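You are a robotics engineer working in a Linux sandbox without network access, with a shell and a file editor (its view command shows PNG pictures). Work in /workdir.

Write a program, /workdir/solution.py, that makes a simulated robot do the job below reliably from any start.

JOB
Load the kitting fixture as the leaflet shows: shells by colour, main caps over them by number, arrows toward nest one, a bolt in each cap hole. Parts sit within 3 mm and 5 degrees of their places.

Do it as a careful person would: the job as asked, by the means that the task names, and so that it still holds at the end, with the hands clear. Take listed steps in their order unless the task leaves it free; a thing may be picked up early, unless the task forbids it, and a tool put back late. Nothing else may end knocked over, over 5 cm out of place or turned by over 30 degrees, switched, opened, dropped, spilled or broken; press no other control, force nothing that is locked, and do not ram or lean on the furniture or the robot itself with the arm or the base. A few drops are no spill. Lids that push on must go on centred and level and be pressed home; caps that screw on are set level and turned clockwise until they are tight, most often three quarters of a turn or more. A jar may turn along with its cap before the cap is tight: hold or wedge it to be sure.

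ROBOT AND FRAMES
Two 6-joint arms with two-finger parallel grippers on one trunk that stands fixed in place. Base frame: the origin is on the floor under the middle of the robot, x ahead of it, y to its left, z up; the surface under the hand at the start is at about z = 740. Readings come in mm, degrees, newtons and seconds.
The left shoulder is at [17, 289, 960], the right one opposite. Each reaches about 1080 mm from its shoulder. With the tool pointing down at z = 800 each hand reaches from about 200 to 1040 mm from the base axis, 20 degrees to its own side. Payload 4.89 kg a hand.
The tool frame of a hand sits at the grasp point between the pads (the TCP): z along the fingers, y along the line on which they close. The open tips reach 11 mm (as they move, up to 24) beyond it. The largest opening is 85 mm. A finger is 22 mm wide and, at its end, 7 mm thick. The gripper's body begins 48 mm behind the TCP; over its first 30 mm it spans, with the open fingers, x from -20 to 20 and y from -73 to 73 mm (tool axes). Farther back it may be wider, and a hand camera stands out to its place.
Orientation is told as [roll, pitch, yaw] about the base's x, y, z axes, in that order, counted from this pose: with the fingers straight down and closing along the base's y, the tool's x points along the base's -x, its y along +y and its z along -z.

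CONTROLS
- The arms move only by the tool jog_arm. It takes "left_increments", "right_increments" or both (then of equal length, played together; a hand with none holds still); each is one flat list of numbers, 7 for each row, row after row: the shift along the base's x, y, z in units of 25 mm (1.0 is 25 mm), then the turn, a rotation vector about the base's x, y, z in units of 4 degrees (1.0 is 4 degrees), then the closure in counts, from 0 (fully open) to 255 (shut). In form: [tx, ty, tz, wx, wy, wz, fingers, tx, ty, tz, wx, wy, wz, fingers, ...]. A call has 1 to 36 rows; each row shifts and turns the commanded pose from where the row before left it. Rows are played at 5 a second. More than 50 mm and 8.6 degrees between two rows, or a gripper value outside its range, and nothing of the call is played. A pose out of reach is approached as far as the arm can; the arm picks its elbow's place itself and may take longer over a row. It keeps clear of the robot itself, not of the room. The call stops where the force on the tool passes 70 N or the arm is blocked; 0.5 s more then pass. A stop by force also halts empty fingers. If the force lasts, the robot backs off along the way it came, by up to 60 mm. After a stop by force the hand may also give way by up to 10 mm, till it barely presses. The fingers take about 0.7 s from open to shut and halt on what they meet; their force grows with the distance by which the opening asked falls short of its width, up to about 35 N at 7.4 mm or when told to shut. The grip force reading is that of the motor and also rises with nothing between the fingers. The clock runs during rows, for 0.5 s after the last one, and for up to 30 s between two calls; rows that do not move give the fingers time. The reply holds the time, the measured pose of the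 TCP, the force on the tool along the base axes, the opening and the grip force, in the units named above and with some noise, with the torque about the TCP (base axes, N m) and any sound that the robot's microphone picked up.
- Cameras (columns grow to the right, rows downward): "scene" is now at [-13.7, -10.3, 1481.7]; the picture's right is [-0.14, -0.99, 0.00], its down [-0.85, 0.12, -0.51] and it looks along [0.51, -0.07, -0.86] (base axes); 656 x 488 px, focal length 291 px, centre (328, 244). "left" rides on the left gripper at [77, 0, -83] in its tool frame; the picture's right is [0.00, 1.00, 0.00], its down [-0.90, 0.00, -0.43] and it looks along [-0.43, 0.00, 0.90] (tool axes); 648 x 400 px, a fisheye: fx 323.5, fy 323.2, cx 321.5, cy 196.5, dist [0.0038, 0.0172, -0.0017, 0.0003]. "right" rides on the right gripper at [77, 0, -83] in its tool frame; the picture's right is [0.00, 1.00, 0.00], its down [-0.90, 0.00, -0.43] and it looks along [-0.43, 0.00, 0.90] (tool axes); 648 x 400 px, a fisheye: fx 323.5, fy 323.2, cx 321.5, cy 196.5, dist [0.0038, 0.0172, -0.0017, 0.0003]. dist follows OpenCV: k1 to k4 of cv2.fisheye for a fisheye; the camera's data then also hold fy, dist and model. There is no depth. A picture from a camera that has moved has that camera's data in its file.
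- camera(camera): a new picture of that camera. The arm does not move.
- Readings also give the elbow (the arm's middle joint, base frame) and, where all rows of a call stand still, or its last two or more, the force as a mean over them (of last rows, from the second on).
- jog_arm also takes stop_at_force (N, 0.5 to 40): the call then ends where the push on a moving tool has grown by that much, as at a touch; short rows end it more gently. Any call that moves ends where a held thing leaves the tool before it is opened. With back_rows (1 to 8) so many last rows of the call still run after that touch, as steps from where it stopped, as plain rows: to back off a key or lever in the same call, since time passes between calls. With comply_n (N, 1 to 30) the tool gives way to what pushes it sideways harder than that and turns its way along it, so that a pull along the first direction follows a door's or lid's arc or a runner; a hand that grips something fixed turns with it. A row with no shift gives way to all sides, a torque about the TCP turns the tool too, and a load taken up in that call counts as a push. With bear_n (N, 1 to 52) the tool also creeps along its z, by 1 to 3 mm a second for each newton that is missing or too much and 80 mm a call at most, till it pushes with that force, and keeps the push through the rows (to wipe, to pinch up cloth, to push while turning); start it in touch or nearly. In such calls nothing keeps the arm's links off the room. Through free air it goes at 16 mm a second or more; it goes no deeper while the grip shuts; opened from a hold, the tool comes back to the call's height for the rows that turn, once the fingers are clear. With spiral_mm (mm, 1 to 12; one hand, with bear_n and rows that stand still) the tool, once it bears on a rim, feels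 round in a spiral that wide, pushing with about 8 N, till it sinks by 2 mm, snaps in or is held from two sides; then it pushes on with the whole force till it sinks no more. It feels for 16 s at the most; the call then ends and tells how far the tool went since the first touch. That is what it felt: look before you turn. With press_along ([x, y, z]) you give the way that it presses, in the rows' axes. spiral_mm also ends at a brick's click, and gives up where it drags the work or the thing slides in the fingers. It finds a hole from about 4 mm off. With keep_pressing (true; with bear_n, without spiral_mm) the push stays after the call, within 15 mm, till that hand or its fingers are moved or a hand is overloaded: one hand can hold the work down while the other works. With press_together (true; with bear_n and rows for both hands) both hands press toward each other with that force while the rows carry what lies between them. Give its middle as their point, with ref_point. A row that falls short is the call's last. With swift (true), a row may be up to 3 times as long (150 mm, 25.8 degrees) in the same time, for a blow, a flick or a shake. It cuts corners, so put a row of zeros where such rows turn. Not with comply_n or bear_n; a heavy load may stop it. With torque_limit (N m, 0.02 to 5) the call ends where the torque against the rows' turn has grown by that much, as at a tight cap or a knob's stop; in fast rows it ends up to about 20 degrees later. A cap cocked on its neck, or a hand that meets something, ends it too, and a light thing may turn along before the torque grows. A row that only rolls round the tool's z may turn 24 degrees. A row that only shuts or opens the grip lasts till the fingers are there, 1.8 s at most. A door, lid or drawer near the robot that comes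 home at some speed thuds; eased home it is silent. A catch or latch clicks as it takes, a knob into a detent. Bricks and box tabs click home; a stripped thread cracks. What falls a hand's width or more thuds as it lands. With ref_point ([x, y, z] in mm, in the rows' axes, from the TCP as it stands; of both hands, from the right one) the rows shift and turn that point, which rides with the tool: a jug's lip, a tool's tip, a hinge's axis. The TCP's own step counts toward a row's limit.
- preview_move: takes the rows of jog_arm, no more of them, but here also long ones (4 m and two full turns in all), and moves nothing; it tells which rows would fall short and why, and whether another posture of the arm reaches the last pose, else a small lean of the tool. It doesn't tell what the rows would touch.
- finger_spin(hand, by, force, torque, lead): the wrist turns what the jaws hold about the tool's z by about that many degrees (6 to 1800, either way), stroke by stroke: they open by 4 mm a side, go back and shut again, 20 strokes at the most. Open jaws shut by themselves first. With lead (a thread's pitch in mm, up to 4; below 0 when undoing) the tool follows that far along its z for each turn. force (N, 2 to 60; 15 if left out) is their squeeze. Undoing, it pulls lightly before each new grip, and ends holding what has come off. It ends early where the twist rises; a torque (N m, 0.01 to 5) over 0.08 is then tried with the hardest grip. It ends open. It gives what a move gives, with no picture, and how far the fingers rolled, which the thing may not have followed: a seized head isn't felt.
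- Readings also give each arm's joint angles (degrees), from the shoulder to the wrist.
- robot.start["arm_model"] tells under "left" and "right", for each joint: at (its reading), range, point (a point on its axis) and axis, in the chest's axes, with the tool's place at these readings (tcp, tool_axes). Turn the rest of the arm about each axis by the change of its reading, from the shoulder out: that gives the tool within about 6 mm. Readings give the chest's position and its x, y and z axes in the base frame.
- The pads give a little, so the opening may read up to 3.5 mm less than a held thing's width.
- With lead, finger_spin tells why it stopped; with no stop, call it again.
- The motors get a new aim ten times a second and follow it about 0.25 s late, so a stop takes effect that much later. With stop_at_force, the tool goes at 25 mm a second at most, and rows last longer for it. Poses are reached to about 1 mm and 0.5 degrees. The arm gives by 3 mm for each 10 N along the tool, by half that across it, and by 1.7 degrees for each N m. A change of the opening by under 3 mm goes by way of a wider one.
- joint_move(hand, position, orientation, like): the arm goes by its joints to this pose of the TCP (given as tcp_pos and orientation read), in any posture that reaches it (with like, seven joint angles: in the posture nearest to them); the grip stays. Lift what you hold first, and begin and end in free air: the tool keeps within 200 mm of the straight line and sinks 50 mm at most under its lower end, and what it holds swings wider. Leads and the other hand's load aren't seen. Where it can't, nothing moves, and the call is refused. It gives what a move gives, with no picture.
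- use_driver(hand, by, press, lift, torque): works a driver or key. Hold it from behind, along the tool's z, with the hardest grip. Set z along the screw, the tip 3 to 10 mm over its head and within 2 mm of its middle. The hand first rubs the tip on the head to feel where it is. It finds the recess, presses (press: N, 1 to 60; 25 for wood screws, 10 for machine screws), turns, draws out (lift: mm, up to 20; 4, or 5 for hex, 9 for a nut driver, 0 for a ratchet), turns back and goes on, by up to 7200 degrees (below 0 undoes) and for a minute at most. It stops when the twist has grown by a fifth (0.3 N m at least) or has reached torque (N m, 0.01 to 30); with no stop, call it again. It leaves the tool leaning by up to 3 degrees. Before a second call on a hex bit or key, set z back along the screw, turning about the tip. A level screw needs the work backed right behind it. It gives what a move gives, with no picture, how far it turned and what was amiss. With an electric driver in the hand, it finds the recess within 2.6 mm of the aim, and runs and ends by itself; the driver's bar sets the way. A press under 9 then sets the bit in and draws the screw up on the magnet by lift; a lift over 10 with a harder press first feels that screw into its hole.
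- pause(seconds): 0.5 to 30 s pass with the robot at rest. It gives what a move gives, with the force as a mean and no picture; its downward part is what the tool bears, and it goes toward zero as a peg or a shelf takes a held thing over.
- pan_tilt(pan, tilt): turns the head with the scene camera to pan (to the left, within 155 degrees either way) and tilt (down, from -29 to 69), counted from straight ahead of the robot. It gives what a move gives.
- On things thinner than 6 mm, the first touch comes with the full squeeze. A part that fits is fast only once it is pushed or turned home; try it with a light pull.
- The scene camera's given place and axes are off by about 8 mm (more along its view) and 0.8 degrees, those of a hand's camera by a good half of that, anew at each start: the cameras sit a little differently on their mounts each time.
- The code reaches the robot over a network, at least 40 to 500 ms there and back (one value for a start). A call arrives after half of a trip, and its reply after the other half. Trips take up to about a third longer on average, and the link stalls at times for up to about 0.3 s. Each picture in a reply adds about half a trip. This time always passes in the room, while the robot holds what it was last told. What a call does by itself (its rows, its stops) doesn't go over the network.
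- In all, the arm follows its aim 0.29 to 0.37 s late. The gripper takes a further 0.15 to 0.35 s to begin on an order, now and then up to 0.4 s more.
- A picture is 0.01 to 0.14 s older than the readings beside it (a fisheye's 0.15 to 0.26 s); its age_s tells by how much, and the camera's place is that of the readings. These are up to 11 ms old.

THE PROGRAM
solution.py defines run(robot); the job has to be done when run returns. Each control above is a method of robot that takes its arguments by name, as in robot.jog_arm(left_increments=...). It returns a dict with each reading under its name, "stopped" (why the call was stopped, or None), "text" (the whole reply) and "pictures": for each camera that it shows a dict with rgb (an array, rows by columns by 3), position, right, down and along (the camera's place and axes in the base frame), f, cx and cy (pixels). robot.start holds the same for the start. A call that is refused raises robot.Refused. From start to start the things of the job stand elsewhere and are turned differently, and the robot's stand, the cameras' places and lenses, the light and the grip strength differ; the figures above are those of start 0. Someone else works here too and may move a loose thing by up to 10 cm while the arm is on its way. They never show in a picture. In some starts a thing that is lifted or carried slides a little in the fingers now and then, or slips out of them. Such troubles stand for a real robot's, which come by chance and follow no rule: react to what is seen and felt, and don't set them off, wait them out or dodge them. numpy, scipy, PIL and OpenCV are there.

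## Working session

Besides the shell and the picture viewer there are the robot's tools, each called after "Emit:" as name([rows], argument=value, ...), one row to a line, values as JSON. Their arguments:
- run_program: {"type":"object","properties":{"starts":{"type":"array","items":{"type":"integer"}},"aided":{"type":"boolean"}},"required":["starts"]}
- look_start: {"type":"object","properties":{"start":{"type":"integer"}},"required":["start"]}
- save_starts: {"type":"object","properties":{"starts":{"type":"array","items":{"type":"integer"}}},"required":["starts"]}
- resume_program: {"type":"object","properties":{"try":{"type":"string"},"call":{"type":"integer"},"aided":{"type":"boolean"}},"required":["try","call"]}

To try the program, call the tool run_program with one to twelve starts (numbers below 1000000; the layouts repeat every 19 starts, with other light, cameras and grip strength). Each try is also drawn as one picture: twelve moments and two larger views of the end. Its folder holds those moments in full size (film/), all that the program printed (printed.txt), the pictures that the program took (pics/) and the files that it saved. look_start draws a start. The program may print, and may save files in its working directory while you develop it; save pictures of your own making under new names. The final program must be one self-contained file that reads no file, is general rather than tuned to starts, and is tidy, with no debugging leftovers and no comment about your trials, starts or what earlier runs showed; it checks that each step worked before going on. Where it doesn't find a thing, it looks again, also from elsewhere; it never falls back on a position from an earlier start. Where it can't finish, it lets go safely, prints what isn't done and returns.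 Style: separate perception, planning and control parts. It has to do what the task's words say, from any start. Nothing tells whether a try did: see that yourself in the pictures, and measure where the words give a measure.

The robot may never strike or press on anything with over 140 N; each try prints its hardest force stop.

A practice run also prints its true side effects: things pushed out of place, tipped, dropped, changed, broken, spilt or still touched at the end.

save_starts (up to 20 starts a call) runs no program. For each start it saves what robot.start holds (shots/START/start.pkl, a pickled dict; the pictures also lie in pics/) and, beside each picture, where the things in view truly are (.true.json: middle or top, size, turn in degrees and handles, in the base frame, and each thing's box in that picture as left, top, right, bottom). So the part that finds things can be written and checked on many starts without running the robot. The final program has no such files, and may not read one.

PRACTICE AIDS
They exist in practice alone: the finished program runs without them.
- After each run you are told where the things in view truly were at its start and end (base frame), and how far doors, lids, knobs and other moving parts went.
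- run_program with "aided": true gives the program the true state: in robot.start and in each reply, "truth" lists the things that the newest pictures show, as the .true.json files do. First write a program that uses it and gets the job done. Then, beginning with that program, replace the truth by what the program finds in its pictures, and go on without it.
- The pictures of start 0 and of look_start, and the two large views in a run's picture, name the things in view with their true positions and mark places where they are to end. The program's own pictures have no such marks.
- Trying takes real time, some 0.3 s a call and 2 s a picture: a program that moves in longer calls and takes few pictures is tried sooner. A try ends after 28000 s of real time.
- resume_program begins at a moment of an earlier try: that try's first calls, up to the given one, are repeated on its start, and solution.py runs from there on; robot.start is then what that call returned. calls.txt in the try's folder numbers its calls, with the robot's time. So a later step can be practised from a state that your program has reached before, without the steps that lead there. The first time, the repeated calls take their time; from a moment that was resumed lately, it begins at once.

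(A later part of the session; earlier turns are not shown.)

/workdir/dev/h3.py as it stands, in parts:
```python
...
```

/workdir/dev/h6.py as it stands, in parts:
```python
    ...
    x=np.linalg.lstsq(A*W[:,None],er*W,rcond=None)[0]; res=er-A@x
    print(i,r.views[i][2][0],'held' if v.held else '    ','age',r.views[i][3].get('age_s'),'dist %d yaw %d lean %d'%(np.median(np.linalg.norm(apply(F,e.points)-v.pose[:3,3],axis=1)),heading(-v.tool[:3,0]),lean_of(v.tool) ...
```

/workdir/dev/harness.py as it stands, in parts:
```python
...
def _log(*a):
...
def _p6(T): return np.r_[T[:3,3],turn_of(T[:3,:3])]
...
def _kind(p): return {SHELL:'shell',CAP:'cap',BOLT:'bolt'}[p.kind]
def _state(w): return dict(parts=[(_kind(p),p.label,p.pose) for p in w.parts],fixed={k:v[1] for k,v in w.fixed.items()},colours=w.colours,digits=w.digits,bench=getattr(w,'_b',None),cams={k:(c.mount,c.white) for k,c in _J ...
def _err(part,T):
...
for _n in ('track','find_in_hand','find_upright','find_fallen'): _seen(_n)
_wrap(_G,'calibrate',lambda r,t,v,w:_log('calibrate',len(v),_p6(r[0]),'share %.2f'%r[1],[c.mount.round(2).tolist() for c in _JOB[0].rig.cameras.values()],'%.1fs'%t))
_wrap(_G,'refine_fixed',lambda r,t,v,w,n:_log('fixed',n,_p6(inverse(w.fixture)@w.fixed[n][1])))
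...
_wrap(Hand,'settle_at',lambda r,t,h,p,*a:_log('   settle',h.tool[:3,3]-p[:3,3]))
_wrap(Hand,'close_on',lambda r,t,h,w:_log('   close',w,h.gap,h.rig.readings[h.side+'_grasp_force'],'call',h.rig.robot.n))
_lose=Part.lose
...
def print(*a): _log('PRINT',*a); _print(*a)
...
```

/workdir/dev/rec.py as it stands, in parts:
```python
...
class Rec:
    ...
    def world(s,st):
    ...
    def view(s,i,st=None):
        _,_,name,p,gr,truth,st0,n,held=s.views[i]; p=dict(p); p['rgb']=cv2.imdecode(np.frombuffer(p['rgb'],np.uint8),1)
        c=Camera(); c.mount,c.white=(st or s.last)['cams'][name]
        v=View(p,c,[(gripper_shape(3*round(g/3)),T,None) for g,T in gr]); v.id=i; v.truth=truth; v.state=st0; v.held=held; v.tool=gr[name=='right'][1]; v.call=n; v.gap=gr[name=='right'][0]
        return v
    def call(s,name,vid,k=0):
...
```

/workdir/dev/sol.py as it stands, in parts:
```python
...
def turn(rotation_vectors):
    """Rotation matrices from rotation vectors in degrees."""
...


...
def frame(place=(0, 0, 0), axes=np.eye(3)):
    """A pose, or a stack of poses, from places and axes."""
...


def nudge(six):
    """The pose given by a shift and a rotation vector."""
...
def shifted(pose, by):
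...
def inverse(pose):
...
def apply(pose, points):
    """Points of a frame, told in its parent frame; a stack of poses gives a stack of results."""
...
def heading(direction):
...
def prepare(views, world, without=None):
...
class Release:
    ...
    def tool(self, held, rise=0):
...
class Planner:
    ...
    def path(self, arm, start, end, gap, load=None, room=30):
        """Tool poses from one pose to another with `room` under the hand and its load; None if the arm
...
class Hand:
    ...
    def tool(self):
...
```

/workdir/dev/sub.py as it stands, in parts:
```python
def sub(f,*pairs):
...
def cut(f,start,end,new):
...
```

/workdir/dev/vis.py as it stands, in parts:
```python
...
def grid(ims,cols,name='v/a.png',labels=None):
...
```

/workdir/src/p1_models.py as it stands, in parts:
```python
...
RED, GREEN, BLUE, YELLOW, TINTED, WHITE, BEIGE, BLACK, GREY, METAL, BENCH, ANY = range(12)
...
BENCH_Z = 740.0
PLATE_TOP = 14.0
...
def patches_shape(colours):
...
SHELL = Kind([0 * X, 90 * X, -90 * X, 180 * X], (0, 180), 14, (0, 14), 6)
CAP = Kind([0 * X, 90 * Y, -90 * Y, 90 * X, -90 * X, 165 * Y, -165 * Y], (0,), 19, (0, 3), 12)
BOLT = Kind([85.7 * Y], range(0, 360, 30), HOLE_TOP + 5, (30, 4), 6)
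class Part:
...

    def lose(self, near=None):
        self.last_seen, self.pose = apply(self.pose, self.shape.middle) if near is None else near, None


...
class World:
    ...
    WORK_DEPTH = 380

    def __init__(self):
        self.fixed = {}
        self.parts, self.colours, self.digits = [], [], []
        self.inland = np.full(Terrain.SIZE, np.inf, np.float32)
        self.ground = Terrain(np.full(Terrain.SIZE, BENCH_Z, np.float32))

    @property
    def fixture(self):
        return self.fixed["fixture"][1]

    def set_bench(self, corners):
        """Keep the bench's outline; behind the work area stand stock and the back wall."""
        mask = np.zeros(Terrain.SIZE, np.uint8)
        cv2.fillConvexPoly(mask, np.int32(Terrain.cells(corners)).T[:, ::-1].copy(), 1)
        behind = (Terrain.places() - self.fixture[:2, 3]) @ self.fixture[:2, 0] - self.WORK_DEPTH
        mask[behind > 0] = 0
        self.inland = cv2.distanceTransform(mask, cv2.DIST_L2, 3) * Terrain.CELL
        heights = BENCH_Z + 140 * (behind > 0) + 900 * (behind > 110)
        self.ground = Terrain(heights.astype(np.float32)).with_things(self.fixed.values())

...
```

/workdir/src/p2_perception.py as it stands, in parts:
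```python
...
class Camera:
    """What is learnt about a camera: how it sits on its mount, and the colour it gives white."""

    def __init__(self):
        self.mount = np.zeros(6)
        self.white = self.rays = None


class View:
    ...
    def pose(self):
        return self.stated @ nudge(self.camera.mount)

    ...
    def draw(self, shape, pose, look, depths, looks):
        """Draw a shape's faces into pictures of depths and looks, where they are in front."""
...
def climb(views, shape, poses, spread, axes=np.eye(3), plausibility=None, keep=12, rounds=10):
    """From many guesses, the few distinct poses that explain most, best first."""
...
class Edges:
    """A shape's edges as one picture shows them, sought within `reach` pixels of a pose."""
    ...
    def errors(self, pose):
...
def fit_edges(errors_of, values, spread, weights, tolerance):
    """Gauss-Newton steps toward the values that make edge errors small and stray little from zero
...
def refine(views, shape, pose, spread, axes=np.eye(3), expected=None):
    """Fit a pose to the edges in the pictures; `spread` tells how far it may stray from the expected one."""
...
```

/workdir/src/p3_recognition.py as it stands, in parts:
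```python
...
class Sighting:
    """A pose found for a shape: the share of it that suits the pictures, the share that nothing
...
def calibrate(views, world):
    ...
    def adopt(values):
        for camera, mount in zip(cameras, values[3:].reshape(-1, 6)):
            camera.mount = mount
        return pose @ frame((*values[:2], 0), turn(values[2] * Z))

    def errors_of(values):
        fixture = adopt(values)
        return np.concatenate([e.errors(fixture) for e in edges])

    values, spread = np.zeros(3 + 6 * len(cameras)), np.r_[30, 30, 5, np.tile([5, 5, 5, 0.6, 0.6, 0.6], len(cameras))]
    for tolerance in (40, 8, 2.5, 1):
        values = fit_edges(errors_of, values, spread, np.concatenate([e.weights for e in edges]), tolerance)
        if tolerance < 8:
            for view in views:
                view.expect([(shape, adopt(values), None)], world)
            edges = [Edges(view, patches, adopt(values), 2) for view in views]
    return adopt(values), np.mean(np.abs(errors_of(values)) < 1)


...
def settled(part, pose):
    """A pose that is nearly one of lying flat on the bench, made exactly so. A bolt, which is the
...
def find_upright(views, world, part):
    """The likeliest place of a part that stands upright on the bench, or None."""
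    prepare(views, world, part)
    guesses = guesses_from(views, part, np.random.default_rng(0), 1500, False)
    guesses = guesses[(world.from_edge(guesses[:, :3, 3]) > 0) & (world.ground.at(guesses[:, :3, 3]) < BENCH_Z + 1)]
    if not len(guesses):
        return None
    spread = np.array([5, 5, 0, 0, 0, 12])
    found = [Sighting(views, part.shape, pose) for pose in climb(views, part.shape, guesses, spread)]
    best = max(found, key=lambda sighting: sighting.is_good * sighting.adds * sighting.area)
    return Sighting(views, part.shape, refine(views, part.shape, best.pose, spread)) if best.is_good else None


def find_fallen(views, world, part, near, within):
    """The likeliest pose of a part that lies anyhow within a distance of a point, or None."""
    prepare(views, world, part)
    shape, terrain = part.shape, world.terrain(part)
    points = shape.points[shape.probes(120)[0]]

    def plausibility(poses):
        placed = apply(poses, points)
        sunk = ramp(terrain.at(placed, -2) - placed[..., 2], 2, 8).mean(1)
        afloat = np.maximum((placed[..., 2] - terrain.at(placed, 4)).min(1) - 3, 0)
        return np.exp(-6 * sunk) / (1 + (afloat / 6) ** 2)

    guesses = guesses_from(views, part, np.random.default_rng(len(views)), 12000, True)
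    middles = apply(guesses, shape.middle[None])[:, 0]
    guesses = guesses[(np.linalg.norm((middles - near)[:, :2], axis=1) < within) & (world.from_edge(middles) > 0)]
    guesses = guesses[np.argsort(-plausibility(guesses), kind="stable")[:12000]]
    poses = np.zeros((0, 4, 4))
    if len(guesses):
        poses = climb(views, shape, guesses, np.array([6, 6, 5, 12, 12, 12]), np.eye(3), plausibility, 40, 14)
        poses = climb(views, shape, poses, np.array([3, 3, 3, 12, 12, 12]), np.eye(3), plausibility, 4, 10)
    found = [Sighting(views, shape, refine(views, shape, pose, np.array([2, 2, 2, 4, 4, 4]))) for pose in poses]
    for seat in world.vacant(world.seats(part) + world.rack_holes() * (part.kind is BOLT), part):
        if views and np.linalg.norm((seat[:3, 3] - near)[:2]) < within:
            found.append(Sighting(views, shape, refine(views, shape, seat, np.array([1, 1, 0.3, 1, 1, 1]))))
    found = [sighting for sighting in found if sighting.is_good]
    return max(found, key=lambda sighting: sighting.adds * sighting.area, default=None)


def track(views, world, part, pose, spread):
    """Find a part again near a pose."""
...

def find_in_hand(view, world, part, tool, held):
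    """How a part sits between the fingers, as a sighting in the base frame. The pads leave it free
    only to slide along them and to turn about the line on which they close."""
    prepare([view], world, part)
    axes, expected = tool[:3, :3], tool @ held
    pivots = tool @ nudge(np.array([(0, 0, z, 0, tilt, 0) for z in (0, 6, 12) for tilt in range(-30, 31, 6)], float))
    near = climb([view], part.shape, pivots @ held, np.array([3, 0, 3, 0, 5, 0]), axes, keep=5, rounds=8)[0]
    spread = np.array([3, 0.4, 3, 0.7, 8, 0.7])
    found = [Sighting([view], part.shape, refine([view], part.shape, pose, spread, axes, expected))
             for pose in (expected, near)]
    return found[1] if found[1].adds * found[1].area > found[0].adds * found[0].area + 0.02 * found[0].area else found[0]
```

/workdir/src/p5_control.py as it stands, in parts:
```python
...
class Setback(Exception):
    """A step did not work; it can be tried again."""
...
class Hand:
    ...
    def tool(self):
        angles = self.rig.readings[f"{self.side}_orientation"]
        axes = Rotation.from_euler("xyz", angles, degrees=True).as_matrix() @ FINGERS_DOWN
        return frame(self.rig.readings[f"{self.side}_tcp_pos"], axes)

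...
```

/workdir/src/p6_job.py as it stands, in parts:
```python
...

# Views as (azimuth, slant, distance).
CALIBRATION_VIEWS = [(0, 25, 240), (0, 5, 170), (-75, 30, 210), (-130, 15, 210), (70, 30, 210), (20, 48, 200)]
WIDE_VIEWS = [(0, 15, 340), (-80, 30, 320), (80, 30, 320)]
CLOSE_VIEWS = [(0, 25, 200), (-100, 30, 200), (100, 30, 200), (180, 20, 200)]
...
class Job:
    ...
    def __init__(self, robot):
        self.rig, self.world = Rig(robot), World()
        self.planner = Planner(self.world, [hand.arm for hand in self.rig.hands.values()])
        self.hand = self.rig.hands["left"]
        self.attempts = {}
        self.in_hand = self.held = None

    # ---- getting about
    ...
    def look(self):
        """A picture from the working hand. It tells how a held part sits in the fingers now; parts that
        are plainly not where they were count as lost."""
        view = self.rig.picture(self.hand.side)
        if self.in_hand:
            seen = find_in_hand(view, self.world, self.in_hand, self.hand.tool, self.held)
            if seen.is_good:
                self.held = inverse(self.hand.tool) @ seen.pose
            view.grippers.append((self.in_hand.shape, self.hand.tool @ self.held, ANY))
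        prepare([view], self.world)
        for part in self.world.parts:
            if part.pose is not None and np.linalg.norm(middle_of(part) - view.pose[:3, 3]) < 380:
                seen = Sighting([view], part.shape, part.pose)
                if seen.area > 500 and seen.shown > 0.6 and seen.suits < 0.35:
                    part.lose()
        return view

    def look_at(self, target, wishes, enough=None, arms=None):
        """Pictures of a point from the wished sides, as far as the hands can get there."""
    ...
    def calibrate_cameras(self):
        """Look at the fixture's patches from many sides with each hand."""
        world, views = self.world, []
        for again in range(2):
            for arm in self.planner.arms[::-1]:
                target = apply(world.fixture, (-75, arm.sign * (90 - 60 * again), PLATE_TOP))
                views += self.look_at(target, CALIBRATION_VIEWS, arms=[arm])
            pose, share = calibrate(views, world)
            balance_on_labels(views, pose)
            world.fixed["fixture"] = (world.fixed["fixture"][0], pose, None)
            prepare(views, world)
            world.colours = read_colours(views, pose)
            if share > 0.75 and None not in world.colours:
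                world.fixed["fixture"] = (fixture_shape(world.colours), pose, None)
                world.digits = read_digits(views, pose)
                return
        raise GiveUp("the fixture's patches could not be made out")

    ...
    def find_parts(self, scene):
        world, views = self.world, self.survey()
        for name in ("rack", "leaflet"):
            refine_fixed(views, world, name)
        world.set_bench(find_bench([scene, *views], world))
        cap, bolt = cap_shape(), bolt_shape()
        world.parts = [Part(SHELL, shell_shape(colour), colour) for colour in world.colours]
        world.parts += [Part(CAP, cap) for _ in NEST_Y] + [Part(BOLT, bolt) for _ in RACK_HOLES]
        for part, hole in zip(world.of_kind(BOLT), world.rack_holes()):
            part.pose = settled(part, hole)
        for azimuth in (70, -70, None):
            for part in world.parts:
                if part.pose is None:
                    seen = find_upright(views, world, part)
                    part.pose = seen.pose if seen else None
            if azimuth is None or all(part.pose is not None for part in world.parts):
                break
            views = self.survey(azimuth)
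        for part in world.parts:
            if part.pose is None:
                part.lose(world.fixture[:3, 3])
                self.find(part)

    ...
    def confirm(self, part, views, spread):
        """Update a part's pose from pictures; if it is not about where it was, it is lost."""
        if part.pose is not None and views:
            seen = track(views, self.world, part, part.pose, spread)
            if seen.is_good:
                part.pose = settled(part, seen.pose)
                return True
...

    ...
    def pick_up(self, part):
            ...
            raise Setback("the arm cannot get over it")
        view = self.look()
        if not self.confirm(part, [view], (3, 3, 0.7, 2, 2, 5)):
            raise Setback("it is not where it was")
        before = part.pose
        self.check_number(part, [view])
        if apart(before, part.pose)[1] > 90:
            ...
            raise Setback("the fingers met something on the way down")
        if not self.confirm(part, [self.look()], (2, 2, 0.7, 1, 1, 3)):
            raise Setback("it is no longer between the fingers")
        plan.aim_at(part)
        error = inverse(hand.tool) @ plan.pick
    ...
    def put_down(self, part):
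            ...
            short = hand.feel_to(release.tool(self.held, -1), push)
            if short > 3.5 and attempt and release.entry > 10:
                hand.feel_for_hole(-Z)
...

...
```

```bash
cd /workdir && cat > dev/h7.py <<'E'
from rec import *
import collections
KN={SHELL:'shell',CAP:'cap',BOLT:'bolt'}
TF={0:(485,-100),3:(585,100),5:(585,-50)}
for n in sys.argv[1:]:
  r=Rec(n); w=r.world(r.last); F=w.fixture; P=patches_shape([TINTED]*5); E={}
  cams={k:Camera() for k in('left','right')}
  for k,c in cams.items(): c.mount,c.white=r.last['cams'][k]
  m0=np.r_[cams['left'].mount,cams['right'].mount]
  for i in r.views:
    if i==0: continue
    v=r.view(i); ww=r.world(v.state if i>19 else r.views[20][6]); 
    if v.held: v.grippers.append((ww.parts[v.held[0]].shape,v.tool@v.held[1],ANY))
    prepare([v],ww); e=Edges(v,P,F,3); cams[r.views[i][2]].rays=v.camera.rays; v.camera=cams[r.views[i][2]]
    v.suits=v.tone=v.depth=v.explained=None
    if e.weights.sum()>15: E[i]=e
  for name,ids,sep in (('12',[i for i in E if i<13],0),('18',[i for i in E if i<19],0),('all',list(E),0),('all sep',list(E),1)):
    es=[E[i] for i in ids]
    def errs(x):
        cams['left'].mount,cams['right'].mount=x[3:9],x[9:15]
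        T=F@frame((*x[:2],0),turn(x[2]*Z)); T2=T@nudge(x[15:21]*sep)
        return np.concatenate([e.errors(T if e.view.camera is cams['left'] else T2) for e in es])
    x=np.r_[0,0,0,m0,np.zeros(6)]; W=np.concatenate([e.weights for e in es])
    x=fit_edges(errs,x,np.r_[30,30,5,np.tile([5,5,5,.6,.6,.6],2),3,3,3,1,1,1],W,1.5); er=errs(x)
    T=F@frame((*x[:2],0),turn(x[2]*Z))
    print(n,'%-7s'%name,(T[:2,3]-TF[int(n.split('start')[1])]),'%.2f'%heading(T[:3,0]),x[3:9],x[9:15],x[15:] if sep else '','rms %.2f'%np.sqrt((W*np.minimum(er**2,4)).sum()/W.sum()))
E
python dev/h7.py 012_start3 011_start3 012_start5 012_start0
```

```text
012_start3 12      [-0.57  0.12] 0.20 [ 1.81 -0.7  -2.79  0.34  0.29  0.28] [ 0.04  4.13 -2.57 -0.33  0.57  0.11]  rms 0.34
012_start3 18      [-0.58  0.05] 0.15 [ 1.66 -0.58 -2.82  0.36  0.33  0.36] [ 0.22  3.56 -2.63 -0.47  0.52  0.15]  rms 0.36
012_start3 all     [-0.82 -0.05] 0.03 [ 1.75 -0.43 -2.68  0.38  0.29  0.48] [ 0.38  3.24 -2.68 -0.48  0.5   0.24]  rms 0.37
012_start3 all sep [-0.89 -0.07] 0.01 [ 1.75 -0.49 -2.7   0.38  0.29  0.48] [ 0.28  3.9  -3.15 -0.46  0.49  0.26] [ 0.62 -0.11  0.65 -0.01 -0.03  0.01] rms 0.33
011_start3 12      [-0.64  0.16] 0.23 [ 1.3  -1.43 -2.74  0.17  0.39  0.25] [ 0.06  4.11 -2.57 -0.32  0.57  0.09]  rms 0.32
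011_start3 18      [-0.63  0.08] 0.17 [ 1.3  -1.02 -2.78  0.26  0.39  0.34] [ 0.16  3.56 -2.62 -0.46  0.53  0.15]  rms 0.39
011_start3 all     [-0.73 -0.06] 0.01 [ 1.77 -0.42 -2.69  0.37  0.28  0.47] [ 0.36  3.32 -2.66 -0.47  0.5   0.27]  rms 0.40
011_start3 all sep [-0.89 -0.04] -0.00 [ 1.77 -0.59 -2.75  0.36  0.28  0.48] [ 0.23  3.91 -3.16 -0.44  0.5   0.31] [ 0.67 -0.22  0.65  0.02  0.01 -0.02] rms 0.37
012_start5 12      [-0.32  0.52] -0.02 [-0.42  3.13  6.46  0.03 -0.06  0.02] [ 0.03 -0.72 -3.95  0.43 -0.04  0.03]  rms 0.46
012_start5 18      [-0.34  0.51] -0.01 [-0.42  2.95  6.49 -0.02 -0.07  0.01] [-0.11 -1.03 -3.93  0.34 -0.01  0.02]  rms 0.44
012_start5 all     [-0.34  0.5 ] 0.03 [-0.59  2.93  6.43 -0.03 -0.05 -0.01] [-0.19 -1.03 -3.91  0.34 -0.01 -0.02]  rms 0.39
012_start5 all sep [-0.22  0.91] 0.04 [-0.32  3.09  6.49 -0.01 -0.05  0.02] [-0.36 -0.86 -4.65  0.3   0.   -0.02] [-0.15 -0.6   0.75  0.05  0.06 -0.01] rms 0.34
012_start0 12      [ 0.28 -0.26] 0.04 [-3.05 -4.53 -2.88 -0.09 -0.27 -0.45] [ 0.31 -2.08  7.09  0.46 -0.02  0.09]  rms 0.36
012_start0 18      [ 0.28 -0.28] 0.04 [-3.07 -4.55 -2.98 -0.1  -0.26 -0.46] [ 0.13 -2.12  7.1   0.45  0.02  0.1 ]  rms 0.35
012_start0 all     [ 0.27 -0.34] 0.01 [-3.02 -4.5  -3.   -0.11 -0.28 -0.41] [-0.05 -1.92  7.08  0.53  0.03  0.13]  rms 0.35
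012_start0 all sep [ 0.2  -0.57] 0.01 [-3.08 -4.59 -3.04 -0.12 -0.29 -0.43] [ 0.04 -1.56  6.31  0.52  0.05  0.12] [ 0.22  0.43  1.29  0.04 -0.29  0.02] rms 0.31
```

```bash
cd /workdir && python - <<'E'
import sys; sys.path.insert(0,'dev')
from sub import *
sub('src/p2_perception.py',
('''    """What is learnt about a camera: how it sits on its mount, and the colour it gives white."""''',
'''    """What is learnt about a camera: how it sits on its mount, what has to be added to the places
    that its arm tells, and the colour that it gives white."""'''),
("        self.mount = np.zeros(6)\n","        self.mount, self.shift = np.zeros(6), np.zeros(3)\n"),
("        return self.stated @ nudge(self.camera.mount)","        return shifted(self.stated @ nudge(self.camera.mount), self.camera.shift)"))
sub('src/p3_recognition.py',
("""        for camera, mount in zip(cameras, values[3:].reshape(-1, 6)):
            camera.mount = mount
""","""        for camera, own in zip(cameras, values[3:].reshape(-1, 9)):
            camera.mount, camera.shift = own[:6], own[6:]
"""),
("""    values, spread = np.zeros(3 + 6 * len(cameras)), np.r_[30, 30, 5, np.tile([5, 5, 5, 0.6, 0.6, 0.6], len(cameras))]
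""","""    spread = np.r_[30, 30, 5, np.tile(np.repeat([5, 0.6, 0.6], 3), len(cameras))]
    values = np.zeros(len(spread))
"""))
cut('src/p3_recognition.py',"def find_in_hand(",None,'''def fit_in_hand(view, shape, tool, start, expected):
    """The pads leave a part free only to slide along them and to turn about the line on which they close."""
    return refine([view], shape, start, np.array([3, 0.4, 3, 0.7, 8, 0.7]), tool[:3, :3], expected)


def find_in_hand(view, world, part, tool, held):
    """How a part sits between the fingers, as a sighting in the base frame."""
    prepare([view], world, part)
    pivots = tool @ nudge(np.array([(0, 0, z, 0, tilt, 0) for z in (0, 6, 12) for tilt in range(-30, 31, 6)], float))
    slid = climb([view], part.shape, pivots @ held, np.array([3, 0, 3, 0, 5, 0]), tool[:3, :3], keep=5, rounds=8)[0]
    found = [Sighting([view], part.shape, fit_in_hand(view, part.shape, tool, start, tool @ held))
             for start in (tool @ held, slid)]
    return found[int(found[1].merit > found[0].merit + 0.02 * found[0].area)]


''')
sub('src/p3_recognition.py',
("""    @property
    def is_good(self):""","""    @property
    def merit(self):
        return self.area * (self.adds + 0.5 * (self.traced - 0.4))

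    @property
    def is_good(self):"""),
("key=lambda sighting: sighting.is_good * sighting.adds * sighting.area)","key=lambda sighting: sighting.is_good * sighting.merit)"),
("key=lambda sighting: sighting.adds * sighting.area, default=None)","key=lambda sighting: sighting.merit, default=None)"),
("    return Sighting(views, part.shape, refine(views, part.shape, best.pose, spread)) if best.is_good else None",
 "    return Sighting(views, part.shape, refine(views, part.shape, best.pose, spread)) if best.is_good else None"))
sub('src/p1_models.py',("""    def lose(self, near=None):""","""    @property
    def lies_flat(self):
        return abs(apply(self.pose, self.shape.corners)[:, 2].min() - BENCH_Z) < 0.001

    def lose(self, near=None):"""))
sub('src/p5_control.py',("""        return frame(self.rig.readings[f"{self.side}_tcp_pos"], axes)""","""        return frame(self.rig.readings[f"{self.side}_tcp_pos"] + self.rig.cameras[self.side].shift, axes)"""))
f='src/p6_job.py'
sub(f,
("""# Views as (azimuth, slant, distance).
CALIBRATION_VIEWS = [(0, 25, 240), (0, 5, 170), (-75, 30, 210), (-130, 15, 210), (70, 30, 210), (20, 48, 200)]
""","""# Views as (azimuth, slant, distance); those for calibration with a place along the row of patches.
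CALIBRATION_VIEWS = [(150, (0, 25, 220)), (150, (-80, 30, 190)), (50, (-130, 15, 210)), (50, (-60, 5, 130)),
                     (-40, (0, 20, 400)), (-130, (20, 45, 190)), (-130, (75, 25, 170))]
"""),
("""        for again in range(2):
            for arm in self.planner.arms[::-1]:
                target = apply(world.fixture, (-75, arm.sign * (90 - 60 * again), PLATE_TOP))
                views += self.look_at(target, CALIBRATION_VIEWS, arms=[arm])
""","""        for aside in (0, 40):
            for arm, (along, wish) in product(self.planner.arms[::-1], CALIBRATION_VIEWS):
                target = apply(world.fixture, (-80, arm.sign * (along + aside), PLATE_TOP))
                views += self.look_at(target, [wish], arms=[arm])
"""),
("        self.in_hand = self.held = None\n","        self.in_hand = self.held = self.misreading = None\n"),
("""            seen = find_in_hand(view, self.world, self.in_hand, self.hand.tool, self.held)
            if seen.is_good:
                self.held = inverse(self.hand.tool) @ seen.pose
""","""            seen = find_in_hand(view, self.world, self.in_hand, self.hand.tool, self.held @ self.misreading)
            if seen.is_good:
                self.held = inverse(self.hand.tool) @ seen.pose @ inverse(self.misreading)
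"""),
("                    part.pose = seen.pose if seen else None","                    part.pose = settled(part, seen.pose) if seen else None"),
("            seen = track(views, self.world, part, part.pose, spread)\n","            free = (1, 1, 0, 0, 0, 1) if part.lies_flat else np.ones(6)\n            seen = track(views, self.world, part, part.pose, np.multiply(spread, free))\n"),
("""        if not self.confirm(part, [self.look()], (2, 2, 0.7, 1, 1, 3)):
            raise Setback("it is no longer between the fingers")
""","""        view = self.look()
        if not self.confirm(part, [view], (2, 2, 0.3, 1, 1, 3)):
            raise Setback("it is no longer between the fingers")
        self.misreading = inverse(part.pose) @ fit_in_hand(view, part.shape, hand.tool, part.pose, part.pose)
"""),
("            if short > 3.5 and attempt and release.entry > 10:","            if short > 3.5 and release.entry > 10:"),
)
sub('dev/harness.py',("cams={k:(c.mount,c.white) for","cams={k:(c.mount,c.white,c.shift) for"),
("[c.mount.round(2).tolist() for c in _JOB[0].rig.cameras.values()]","[np.r_[c.mount,c.shift].round(2).tolist() for c in list(_JOB[0].rig.cameras.values())[:2]]"),
("_log('   close',w,h.gap,","_log('   close',w,h.gap,'misreading',_p6(_JOB[0].misreading),"))
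sub('dev/rec.py',("c.mount,c.white=(st or s.last)['cams'][name]","x=(st or s.last)['cams'][name]; c.mount,c.white=x[:2]; c.shift=x[2] if len(x)>2 else np.zeros(3)"))
E
python dev/build.py dev/harness.py; python dev/h3.py green 012_start5 | tail -8
```

```text
track [36] green shell [ 432.2  168.8  740.1    0.2   -0.4 -170.4] s0.95 a0.61 e0.85 [-0.87 -0.14  0.33]
track [37] green shell [ 432.1  169.1  740.6    0.8   -0.1 -170.3] s0.92 a0.57 e0.80 [-1.05  0.14  0.81]
find_in_hand [38] green shell [ 451.2   21.4  768.2    1.8   -0.5 -177.7] s0.86 a0.38 e0.73 [-1.12  0.44  0.45]
find_in_hand [39] green shell [ 586.2  -49.4  811.1    2.3    0.6 -179.6] s0.91 a0.42 e0.91 [-0.19  0.54  0.35]
track [40] green shell [ 584.4  -49.8  774.     0.7   -0.3 -179.7] s0.99 a0.66 e0.96 [-0.75  0.24  0.29]
find_fallen [41, 42, 43] green shell [ 584.6  -50.   774.1    2.9    0.4 -179.5] s0.97 a0.64 e0.88 [-0.86 -0.09  0.36]
find_fallen [44, 45, 46] green shell [584.5 -50.  774.3   0.   -0.6   0.1] s0.97 a0.64 e0.79 [-0.59 -0.02  0.56]
```

Emit:
run_program(starts=[0,3,5], aided=true)

```text
start 0: the program ran to its end; ended at 903 s after 535 calls; force stops 0; side effects: none; picture: runs/013_start0/film.png
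truly, at the start (base frame, mm): blue bearing shell middle [336.0, 129.0, 753.0], turned -54.0 degrees; main cap middle [356.0, 208.0, 769.0], turned -96.0 degrees; flange bolt middle [315.0, -417.0, 794.0], turned -90.0 degrees; flange bolt middle [370.0, -417.0, 794.0], turned -73.0 degrees; red bearing shell middle [260.0, -182.0, 753.0], turned 72.0 degrees; main cap middle [470.0, 331.0, 769.0], turned -91.0 degrees; flange bolt middle [425.0, -417.0, 794.0], turned -56.0 degrees; flange bolt middle [480.0, -417.0, 794.0], turned -39.0 degrees; green bearing shell middle [343.0, -46.0, 753.0], turned -152.0 degrees; main cap middle [720.0, 252.0, 769.0], turned -13.0 degrees; flange bolt middle [535.0, -417.0, 794.0], turned -22.0 degrees; flange bolt middle [315.0, -473.0, 794.0], turned -5.0 degrees; red bearing shell middle [265.0, -125.0, 753.0], turned 101.0 degrees; main cap middle [274.0, 302.0, 769.0], turned 174.0 degrees; flange bolt middle [370.0, -473.0, 794.0], turned 12.0 degrees; flange bolt middle [425.0, -473.0, 794.0], turned 29.0 degrees
truly, at the end (base frame, mm): main cap middle [485.0, 86.0, 803.0], turned -89.0 degrees; flange bolt middle [529.0, 87.0, 821.0], turned -36.0 degrees; flange bolt middle [528.0, -8.0, 820.0], turned -13.0 degrees; red bearing shell middle [485.0, -193.0, 787.0], turned 90.0 degrees; main cap middle [486.0, -7.0, 803.0], turned -90.0 degrees; flange bolt middle [528.0, -100.0, 820.0], turned 14.0 degrees; flange bolt middle [527.0, -193.0, 820.0], turned -9.0 degrees; green bearing shell middle [485.0, -100.0, 787.0], turned -90.0 degrees; main cap middle [486.0, -99.0, 803.0], turned -90.0 degrees; flange bolt middle [529.0, -287.0, 820.0], turned -22.0 degrees; flange bolt middle [478.0, 88.0, 844.0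], turned 75.0 degrees; red bearing shell middle [485.0, -6.0, 787.0], turned 90.0 degrees; main cap middle [484.0, -193.0, 803.0], turned -90.0 degrees; flange bolt middle [370.0, -473.0, 794.0], turned 12.0 degrees; flange bolt middle [425.0, -473.0, 794.0], turned 29.0 degrees; yellow bearing shell middle [486.0, -286.0, 787.0], turned -90.0 degrees
bolt: it slipped out of the fingers
bolt: it does not go into its place
bolt: no way to grip it was found
bolt: no way to grip it was found
bolt: no way to grip it was found
bolt: no way to grip it was found
bolt: no way to grip it was found
bolt: no way to grip it was found
bolt: no way to grip it was found
bolt: no way to grip it was found
bolt: no way to grip it was found
bolt: no way to grip it was found
bolt: no way to grip it was found
bolt: no way to grip it was found
Stopped: the bolt could not be put in place
Not in place: bolt, bolt, bolt, bolt, bolt
clock 902.8 calls 535 pics 125 cpu 94

start 3: the program ran to its end; ended at 1102 s after 571 calls; force stops 0; side effects: none; picture: runs/013_start3/film.png
truly, at the start (base frame, mm): blue bearing shell middle [377.0, 171.0, 753.0], turned -60.0 degrees; main cap middle [528.0, 437.0, 769.0], turned -14.0 degrees; flange bolt middle [415.0, -217.0, 794.0], turned -90.0 degrees; flange bolt middle [470.0, -217.0, 794.0], turned -73.0 degrees; red bearing shell middle [403.0, -116.0, 753.0], turned 5.0 degrees; main cap middle [648.0, 547.0, 769.0], turned -12.0 degrees; flange bolt middle [525.0, -217.0, 794.0], turned -56.0 degrees; flange bolt middle [580.0, -217.0, 794.0], turned -39.0 degrees; green bearing shell middle [385.0, 310.0, 753.0], turned 34.0 degrees; main cap middle [778.0, 409.0, 769.0], turned -110.0 degrees; flange bolt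 middle [635.0, -217.0, 794.0], turned -22.0 degrees; flange bolt middle [415.0, -273.0, 794.0], turned -5.0 degrees; red bearing shell middle [434.0, 105.0, 753.0], turned -94.0 degrees; main cap middle [378.0, 493.0, 769.0], turned 25.0 degrees; flange bolt middle [470.0, -273.0, 794.0], turned 12.0 degrees; flange bolt middle [525.0, -273.0, 794.0], turned 29.0 degrees
truly, at the end (base frame, mm): main cap middle [584.0, 285.0, 803.0], turned -90.0 degrees; flange bolt middle [628.0, 285.0, 820.0], turned -34.0 degrees; flange bolt middle [763.0, 197.0, 748.0], turned -76.0 degrees; red bearing shell middle [585.0, 7.0, 787.0], turned 90.0 degrees; main cap middle [585.0, 194.0, 803.0], turned -90.0 degrees; flange bolt middle [525.0, -217.0, 794.0], turned -56.0 degrees; flange bolt middle [580.0, -217.0, 794.0], turned -39.0 degrees; main cap middle [586.0, 99.0, 803.0], turned -90.0 degrees; flange bolt middle [635.0, -217.0, 794.0], turned -22.0 degrees; flange bolt middle [415.0, -273.0, 794.0], turned -5.0 degrees; red bearing shell middle [585.0, 194.0, 787.0], turned -90.0 degrees; main cap middle [585.0, 7.0, 803.0], turned -90.0 degrees; flange bolt middle [470.0, -273.0, 794.0], turned 12.0 degrees; flange bolt middle [525.0, -273.0, 794.0], turned 29.0 degrees; yellow bearing shell middle [585.0, -86.0, 787.0], turned -91.0 degrees; main cap middle [585.0, -86.0, 803.0], turned -90.0 degrees
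bolt: it does not go into its place
bolt: the fingers met something on the way down
bolt: the fingers met something on the way down
bolt: the fingers met something on the way down
bolt: the fingers met something on the way down
bolt: the fingers met something on the way down
bolt: the fingers met something on the way down
Stopped: the bolt could not be put in place
Not in place: bolt, bolt, bolt, bolt, bolt, bolt, bolt, bolt, bolt
clock 1101.8 calls 571 pics 139 cpu 112

start 5: the program ran to its end; ended at 885 s after 471 calls; force stops 0; side effects: none; picture: runs/013_start5/film.png
truly, at the start (base frame, mm): blue bearing shell middle [384.0, 43.0, 753.0], turned -35.0 degrees; main cap middle [481.0, 274.0, 769.0], turned 2.0 degrees; flange bolt middle [415.0, -367.0, 794.0], turned -90.0 degrees; flange bolt middle [470.0, -367.0, 794.0], turned -73.0 degrees; red bearing shell middle [386.0, -207.0, 753.0], turned -155.0 degrees; main cap middle [630.0, 336.0, 769.0], turned -9.0 degrees; flange bolt middle [525.0, -367.0, 794.0], turned -56.0 degrees; flange bolt middle [580.0, -367.0, 794.0], turned -39.0 degrees; green bearing shell middle [433.0, 169.0, 753.0], turned 100.0 degrees; main cap middle [748.0, 269.0, 769.0], turned -17.0 degrees; flange bolt middle [635.0, -367.0, 794.0], turned -22.0 degrees; flange bolt middle [415.0, -423.0, 794.0], turned -5.0 degrees; red bearing shell middle [410.0, -31.0, 753.0], turned 146.0 degrees; main cap middle [390.0, 285.0, 769.0], turned 176.0 degrees; flange bolt middle [470.0, -423.0, 794.0], turned 12.0 degrees; flange bolt middle [525.0, -423.0, 794.0], turned 29.0 degrees
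truly, at the end (base frame, mm): main cap middle [584.0, 137.0, 803.0], turned -90.0 degrees; flange bolt middle [628.0, 136.0, 820.0], turned -44.0 degrees; flange bolt middle [629.0, 44.0, 820.0], turned -43.0 degrees; red bearing shell middle [585.0, -142.0, 787.0], turned -90.0 degrees; main cap middle [585.0, 44.0, 803.0], turned -90.0 degrees; flange bolt middle [628.0, -51.0, 820.0], turned -26.0 degrees; flange bolt middle [735.0, -34.0, 748.0], turned 166.0 degrees; green bearing shell middle [585.0, -50.0, 787.0], turned 90.0 degrees; main cap middle [585.0, -50.0, 803.0], turned -90.0 degrees; flange bolt middle [635.0, -367.0, 794.0], turned -22.0 degrees; flange bolt middle [415.0, -423.0, 794.0], turned -5.0 degrees; main cap middle [585.0, -142.0, 803.0], turned -90.0 degrees; flange bolt middle [470.0, -423.0, 794.0], turned 12.0 degrees; flange bolt middle [525.0, -423.0, 794.0], turned 29.0 degrees; yellow bearing shell middle [585.0, -236.0, 787.0], turned -90.0 degrees; main cap middle [585.0, -236.0, 803.0], turned -90.0 degrees
bolt: it does not go into its place
bolt: no way to grip it was found
bolt: no way to grip it was found
bolt: no way to grip it was found
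bolt: no way to grip it was found
bolt: no way to grip it was found
bolt: no way to grip it was found
bolt: no way to grip it was found
bolt: no way to grip it was found
bolt: no way to grip it was found
bolt: no way to grip it was found
bolt: no way to grip it was found
bolt: no way to grip it was found
Stopped: the bolt could not be put in place
Not in place: bolt, bolt, bolt, bolt, bolt, bolt, bolt
clock 884.5 calls 471 pics 113 cpu 80
```

```bash
cd /workdir; awk '/transfer bolt/{f=1} f' runs/013_start5/log.txt | cut -c1-200 | head -75; grep calibrate runs/013*/log.txt | cut -c1-220
```

```text
 479.1 transfer bolt call 294 ('right', '[ 414.6 -367.7  842.7    0.   -30. ]', 18, 38) 1.6s
 483.4    track bolt [76] [ 413.5 -367.1  747.9   -1.1   -0.3   -1.9] s0.73 a0.25 e0.56 n1413 d [-1.4  1.5 -0.2 -1.1 -0.3 -1.9] TRUE d=[-1.8  0.8  0.3] yaw=-90.0 tilt=0 0.1s
 485.6    settle [-0.4  0.3 -0.4]
 488.0    feel [-1.  -0.2 -0.1] F [-0.7, 0.3, -0.2]
 488.0    track bolt [77] [ 415.1 -367.5  747.8   -1.     0.1   -0.1] s0.75 a0.29 e0.49 n3320 d [ 2.  -0.5 -0.   0.1  0.5 -0.1] TRUE d=[0.2 0.4 0.3] yaw=-90.0 tilt=0 0.1s
 490.9    close 18 21.1 misreading [-3.   2.  -5.1  2.6  4.1 -0. ] 20.1 call 301
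 490.9    release [ 42.9 186.6  34.    0.    0.   30. ] tool [624.2 137.3 868.6   0.6   0.1] fall 0.0 n 110 0.1s
 500.5    find_in_hand bolt [78] [521.  245.4 743.6   1.1   1.9  26.9] s0.67 a0.34 e0.70 n3152 slide [-1.8  0.5  5.4 -0.2 -2.5 -0. ] TRUE d=[ 4.7 -0.1 -7.9] yaw=-61.0 tilt=1 0.1s
 500.5    release [ 42.9 186.6  34.    0.    0.   30. ] tool [622.6 136.9 874.1   1.9   0.1] fall 0.0 n 26 0.1s
 505.2    find_in_hand bolt [79] [623.2 136.5 830.5   1.8   6.3  29.9] s0.68 a0.29 e0.68 n3108 slide [-2.1 -0.3  2.  -0.2  1.5 -0. ] TRUE d=[  5.4   0.4 -10.3] yaw=-58.0 tilt=3 0.1s
 505.2    track cap 1 [79] [584.2 136.8 774.3  -0.5   0.4   0.1] s0.93 a0.35 e0.83 n8954 d [ 0.1 -0.1  0.  -0.  -0.1  0. ] TRUE d=[-0.6  0.1  0.2] yaw=-90.0 tilt=0 0.1s
 507.2    settle [ 0.1 -0.3  0.4]
 508.8    feel [ 0.5  0.1 43.7] F [-0.6, -0.4, 0.7]
 527.5    feel [ 0.7  0.4 40.6] F [-0.3, 1.5, 0.0]
 527.5    release [ 42.9 186.6  34.    0.    0.   30. ] tool [620.6 137.2 876.1   0.5   0. ] fall 0.0 n 2 0.1s
 529.2    find_in_hand bolt [80] [621.8 135.6 834.2   0.3   6.3  30.2] s0.69 a0.24 e0.67 n3272 slide [-0.7  0.4 -3.4  1.3  1.1 -0.2] TRUE d=[  4.8   0.7 -10.5] yaw=-56.0 tilt=3 0.1s
 529.2    release [ 42.9 186.6  34.    0.    0.   30. ] tool [619.9 136.8 872.8   1.1  -0.1] fall 0.0 n 2 0.1s
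 531.4    find_in_hand bolt [81] [620.8 137.4 835.3   1.8   6.3  30.3] s0.71 a0.22 e0.72 n3385 slide [ 0.3  0.4 -0.9  0.4  2.  -0.1] TRUE d=[ 3.   0.4 -9.5] yaw=-56.0 tilt=1 0.1s
 531.4    track cap 1 [81] [583.9 136.7 774.2  -0.4   0.4   0.1] s0.93 a0.37 e0.85 n9148 d [-0.1 -0.2  0.   0.  -0.1  0.1] TRUE d=[-0.8 -0.1  0.2] yaw=-90.0 tilt=0 0.1s
 533.5    settle [-0.1  0.1  0.1]
 535.0    feel [-0.   0.6 44.7] F [-0.1, 0.5, 0.5]
 553.7    feel [-1.8 -0.5 40.8] F [0.7, -0.8, 0.1]
 553.7    release [ 42.9 186.6  34.    0.    0.   30. ] tool [620.2 136.4 871.9   3.   -0.2] fall 0.0 n 2 0.1s
 555.4    find_in_hand bolt [82] [606.2 137.4 834.3   5.2  16.7  29.8] s0.70 a0.13 e0.53 n3624 slide [-7.6 -0.1  0.1 -0.4 12.2  0.1] TRUE d=[ -1.    0.9 -13.3] yaw=-57.0 tilt=1 0.1s
 555.4    release [ 42.9 186.6  34.    0.    0.   30. ] tool [612.8 136.5 870.   15.   -0.4] fall 0.0 n 6 0.1s
 558.0    find_in_hand bolt [83] [635.2 137.4 843.8  -0.8  -4.8  30. ] s0.71 a-0.14 e0.61 n3555 slide [ 5.  -0.2 -1.8 -0.3 -9.5  0.1] TRUE d=[ 5.3  1.  -9.9] yaw=-57.0 tilt=13 0.1s
 558.0    track cap 1 [83] [583.7 136.9 774.2  -0.5   0.5   0. ] s0.94 a0.35 e0.84 n10324 d [-0.4 -0.1  0.  -0.  -0.  -0. ] TRUE d=[-1.1  0.1  0.2] yaw=-90.0 tilt=0 0.1s
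 562.9    settle [-0.3 -0.3 -0.1]
 564.6    feel [-0.8 -0.1 39.6] F [0.5, 0.2, 0.6]
 583.3    feel [ 2.8 -3.3 37. ] F [-1.0, -0.4, 0.9]
 583.3    release [ 42.9 186.6  34.    0.    0.   30. ] tool [612.8 136.5 870.   15.   -0.4] fall 0.0 n 2 0.1s
 585.2    find_in_hand bolt [84] [630.3 134.2 838.2   0.7  -0.6  29.5] s0.74 a-0.09 e0.65 n3853 slide [ 2.9 -0.5 -6.9 -0.8 -5.3  0.2] TRUE d=[ 4.   0.5 -9.3] yaw=-57.0 tilt=10 0.1s
 585.2    release [ 42.9 186.6  34.    0.    0.   30. ] tool [612.8 136.5 870.   15.   -0.4] fall 0.0 n 2 0.1s
 587.5    find_in_hand bolt [85] [629.6 138.5 838.    1.   -1.3  30.1] s0.74 a-0.08 e0.64 n3824 slide [ 3.2 -0.5 -6.8 -0.8 -5.8  0.2] TRUE d=[ 4.8  0.4 -9.5] yaw=-57.0 tilt=10 0.1s
 587.5    track cap 1 [85] [583.9 136.9 774.3  -0.5   0.4   0.1] s0.94 a0.36 e0.83 n11099 d [-0.2  0.   0.   0.  -0.1  0. ] TRUE d=[-0.9  0.2  0.2] yaw=-90.0 tilt=0 0.1s
 593.8    settle [-0.5  0.1 -0.1]
 595.6    feel [-0.6 -0.2 36.3] F [-2.2, 0.1, 0.4]
 595.6    !call 346 jog_arm stopped in row 2 (right hand): it sank and bears again, or is held from two side None [] [614.9, 133.3, 883.9] F [1.6, 0.0, 0.3] gap 20.2
 610.6    feel [ 2.4 -2.8 12.7] F [0.9, 1.3, -1.9]
 614.6    track bolt [86] [625.2 138.3 774.    2.2  -0.   30.3] s0.78 a0.22 e0.50 n1357 d [-1.6 -0.8 -0.   2.1  0.5  0.2] TRUE d=[-2.4  0.6  0.5] yaw=-44.0 tilt=0 0.1s
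 614.6 transfer bolt call 352 ('right', '[ 469.6 -367.6  842.7    0.   -30. ]', 18, 38) 1.5s
 622.0    track bolt [87] [ 470.6 -368.   747.7   -1.7   -1.4    2.4] s0.77 a0.30 e0.55 n1406 d [-0.2  1.  -0.3 -1.7 -1.4  2.4] TRUE d=[-0.5  0.3  0.2] yaw=-73.0 tilt=0 0.1s
 624.1    settle [0.7 0.2 0.1]
 626.5    feel [ 0.6  0.7 -0.1] F [0.8, -0.5, 0.4]
 626.5    track bolt [88] [ 471.5 -367.9  747.7   -1.2   -1.    -0.6] s0.76 a0.29 e0.47 n3347 d [ 1.2 -0.2 -0.   0.5  0.4 -0.6] TRUE d=[0.6 0.1 0.2] yaw=-73.0 tilt=0 0.1s
 629.4    close 18 20.2 misreading [-5.8  3.4 -5.   3.5  5.9 -0.1] 19.8 call 359
 629.4    release [43.2 93.3 34.   0.   0.  30. ] tool [626.3  44.1 868.6   0.5   0.1] fall 0.0 n 72 0.2s
 635.5    find_in_hand bolt [89] [477.2  -5.  763.3   1.9   7.3  26.2] s0.64 a0.20 e0.62 n3609 slide [-0.6  0.5  0.4  0.1  1.  -0. ] TRUE d=[-0.7  0.9 -5.6] yaw=-47.0 tilt=1 0.2s
 635.5    release [43.2 93.3 34.   0.   0.  30. ] tool [625.7  43.6 869.    1.5   0. ] fall 0.0 n 23 0.1s
 639.7    find_in_hand bolt [90] [622.4  43.6 832.2   1.7   6.5  29.8] s0.70 a0.06 e0.74 n3527 slide [-0.7 -0.2  1.   0.1 -0.5 -0. ] TRUE d=[ 0.8  0.6 -6.6] yaw=-43.0 tilt=1 0.2s
 639.7    track cap 2 [90] [584.2  43.7 774.4  -0.    0.6  -0.2] s0.94 a0.38 e0.84 n9918 d [-0.  -0.4  0.  -0.  -0.1 -0. ] TRUE d=[-0.5 -0.2  0.4] yaw=-90.0 tilt=0 0.1s
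 641.9    settle [-0.1 -0.2 -0. ]
 645.3    feel [-0.2 -0.   0.2] F [1.4, 0.7, -0.2]
 649.3    track bolt [91] [628.   43.3 774.   -0.9  -0.9  30.6] s0.81 a0.25 e0.63 n1279 d [-0.6  0.2 -0.  -0.6 -1.1  0.5] TRUE d=[-2.  -0.2  0.5] yaw=-43.0 tilt=0 0.1s
 649.3 transfer bolt call 372 ('right', '[ 524.6 -367.6  842.7    0.   -30. ]', 18, 38) 1.0s
 655.8    track bolt [92] [ 524.7 -367.5  747.8   -1.4   -0.9   -0.1] s0.75 a0.28 e0.55 n1403 d [-0.7  1.2 -0.2 -1.4 -0.9 -0.1] TRUE d=[-1.   0.7  0.3] yaw=-56.0 tilt=0 0.1s
 658.0    settle [ 0.5 -0.1 -0.4]
 660.4    feel [0.3 0.3 0.2] F [0.6, 0.4, 0.8]
 660.4    track bolt [93] [ 525.9 -367.4  747.8   -0.8   -0.4    0.3] s0.75 a0.28 e0.49 n3335 d [ 1.6 -0.4  0.   0.7  0.5  0.3] TRUE d=[0.6 0.2 0.3] yaw=-56.0 tilt=0 0.1s
 663.2    close 18 20.6 misreading [-5.2  3.1 -5.3  3.4  5.6 -0. ] 19.2 call 379
 663.2    release [42.9 -0.7 34.   0.   0.  30. ] tool [625.4 -50.  868.9   0.8   0.1] fall 0.0 n 75 0.2s
 669.6    find_in_hand bolt [94] [475.3  -2.7 761.3   2.8   6.7  26.4] s0.64 a0.22 e0.65 n3538 slide [-0.9  0.4  0.9 -0.4  0.7  0. ] TRUE d=[ 0.1  0.3 -6.5] yaw=-29.0 tilt=1 0.2s
 669.6    release [42.9 -0.7 34.   0.   0.  30. ] tool [624.5 -50.4 869.7   1.5   0.1] fall 0.0 n 23 0.1s
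 674.0    find_in_hand bolt [95] [622.3 -50.9 832.2   1.8   6.2  30. ] s0.70 a-0.11 e0.70 n3470 slide [-0.9 -0.2  1.  -0.3 -0.4  0. ] TRUE d=[ 1.5  1.  -7.6] yaw=-26.0 tilt=0 0.2s
 674.0    track cap 3 [95] [584.  -49.8 774.3   0.2   0.7  -0.1] s0.94 a0.37 e0.82 n9655 d [-0.1  0.1  0.   0.  -0.1 -0.1] TRUE d=[-0.6  0.1  0.2] yaw=-90.0 tilt=0 0.1s
 678.9    settle [ 0.3 -0.2  0.2]
 682.4    feel [0.3 0.2 0.5] F [1.1, -0.1, -0.8]
 686.4    track bolt [96] [627.  -50.9 774.   -0.8   0.3  29.7] s0.78 a0.19 e0.39 n1326 d [-0.5 -0.2 -0.  -0.9  0.1 -0.4] TRUE d=[-1.   0.8  0.5] yaw=-26.0 tilt=0 0.1s
 686.4 transfer bolt call 394 ('right', '[ 579.6 -367.5  842.7    0.   -30. ]', 18, 38) 1.5s
 692.9    track bolt [97] [ 578.9 -367.   747.9   -1.3   -0.7   -1. ] s0.73 a0.25 e0.60 n1416 d [-1.3  1.6 -0.2 -1.3 -0.7 -1. ] TRUE d=[-1.7  1.   0.3] yaw=-39.0 tilt=0 0.1s
 695.0    settle [0.5 0.3 0.6]
 697.4    feel [ 0.4 -0.2 -1.1] F [0.1, 0.5, 0.7]
 697.4    track bolt [98] [ 580.7 -367.4  747.8   -0.9   -0.3   -0.5] s0.74 a0.27 e0.47 n3373 d [ 2.2 -0.7  0.   0.4  0.4 -0.5] TRUE d=[0.5 0.3 0.3] yaw=-39.0 tilt=0 0.1s
 700.4    close 18 20.2 misreading [-4.7  3.  -5.   3.3  5.3 -0. ] 20.0 call 401
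 700.4    release [ 42.9 -92.8  34.    0.    0.   30. ] tool [ 625.4 -142.1  867.6    0.6    0.1] fall 0.0 n 30 0.1s
runs/013_start0/log.txt:  73.7 calibrate 14 [ 485.2 -100.4  740.     0.     0.     0. ] share 1.00 [[-2.89, -4.23, -3.8, -0.13, -0.33, -0.45, 0.06, 0.23, -0.91], [0.04, -1.84, 6.32, 0.45, 0.06, 0.15, -0.06, -0.22, -0.81]
runs/013_start3/log.txt:  74.5 calibrate 14 [584.3  99.8 740.    0.    0.    0. ] share 1.00 [[1.57, -0.16, -3.64, 0.37, 0.31, 0.45, 0.19, -0.09, -0.94], [0.08, 3.78, -3.27, -0.47, 0.52, 0.22, -0.19, 0.08, -0.72]] 2.9s
runs/013_start5/log.txt:  78.7 calibrate 14 [584.6 -49.3 740.    0.    0.    0.1] share 0.97 [[-0.39, 3.53, 5.71, 0.05, -0.02, -0.02, -0.1, -0.28, -0.83], [-0.17, -1.15, -5.11, 0.23, -0.01, -0.09, 0.1, 0.28, -1.16]] 2.7s
```

```bash
cd /workdir && cat > dev/h4.py <<'E'
from rec import *
r=Rec('013_start5'); ims=[]
def true(v,T):
    m=apply(T,46.5*Z); t=min((t for t in v.truth if 'bolt' in t['name']),key=lambda t:np.linalg.norm(m-t['centre'])); return frame(np.array(t['centre'])-46.5*Z)
for name,vid in (('track',92),('track',93),('find_in_hand',94),('find_in_hand',95)):
    vs,w,p,a,T=r.call(name,vid); v=vs[0]; prepare(vs,w,p)
    ims.append(vis.draw(v,[(p.shape,true(v,T),(0,255,0)),(p.shape,T,(0,0,255))],(480,800),5,gamma=.5))
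vis.grid(ims,4)
E
python dev/h4.py
```

```text
(no output)
```

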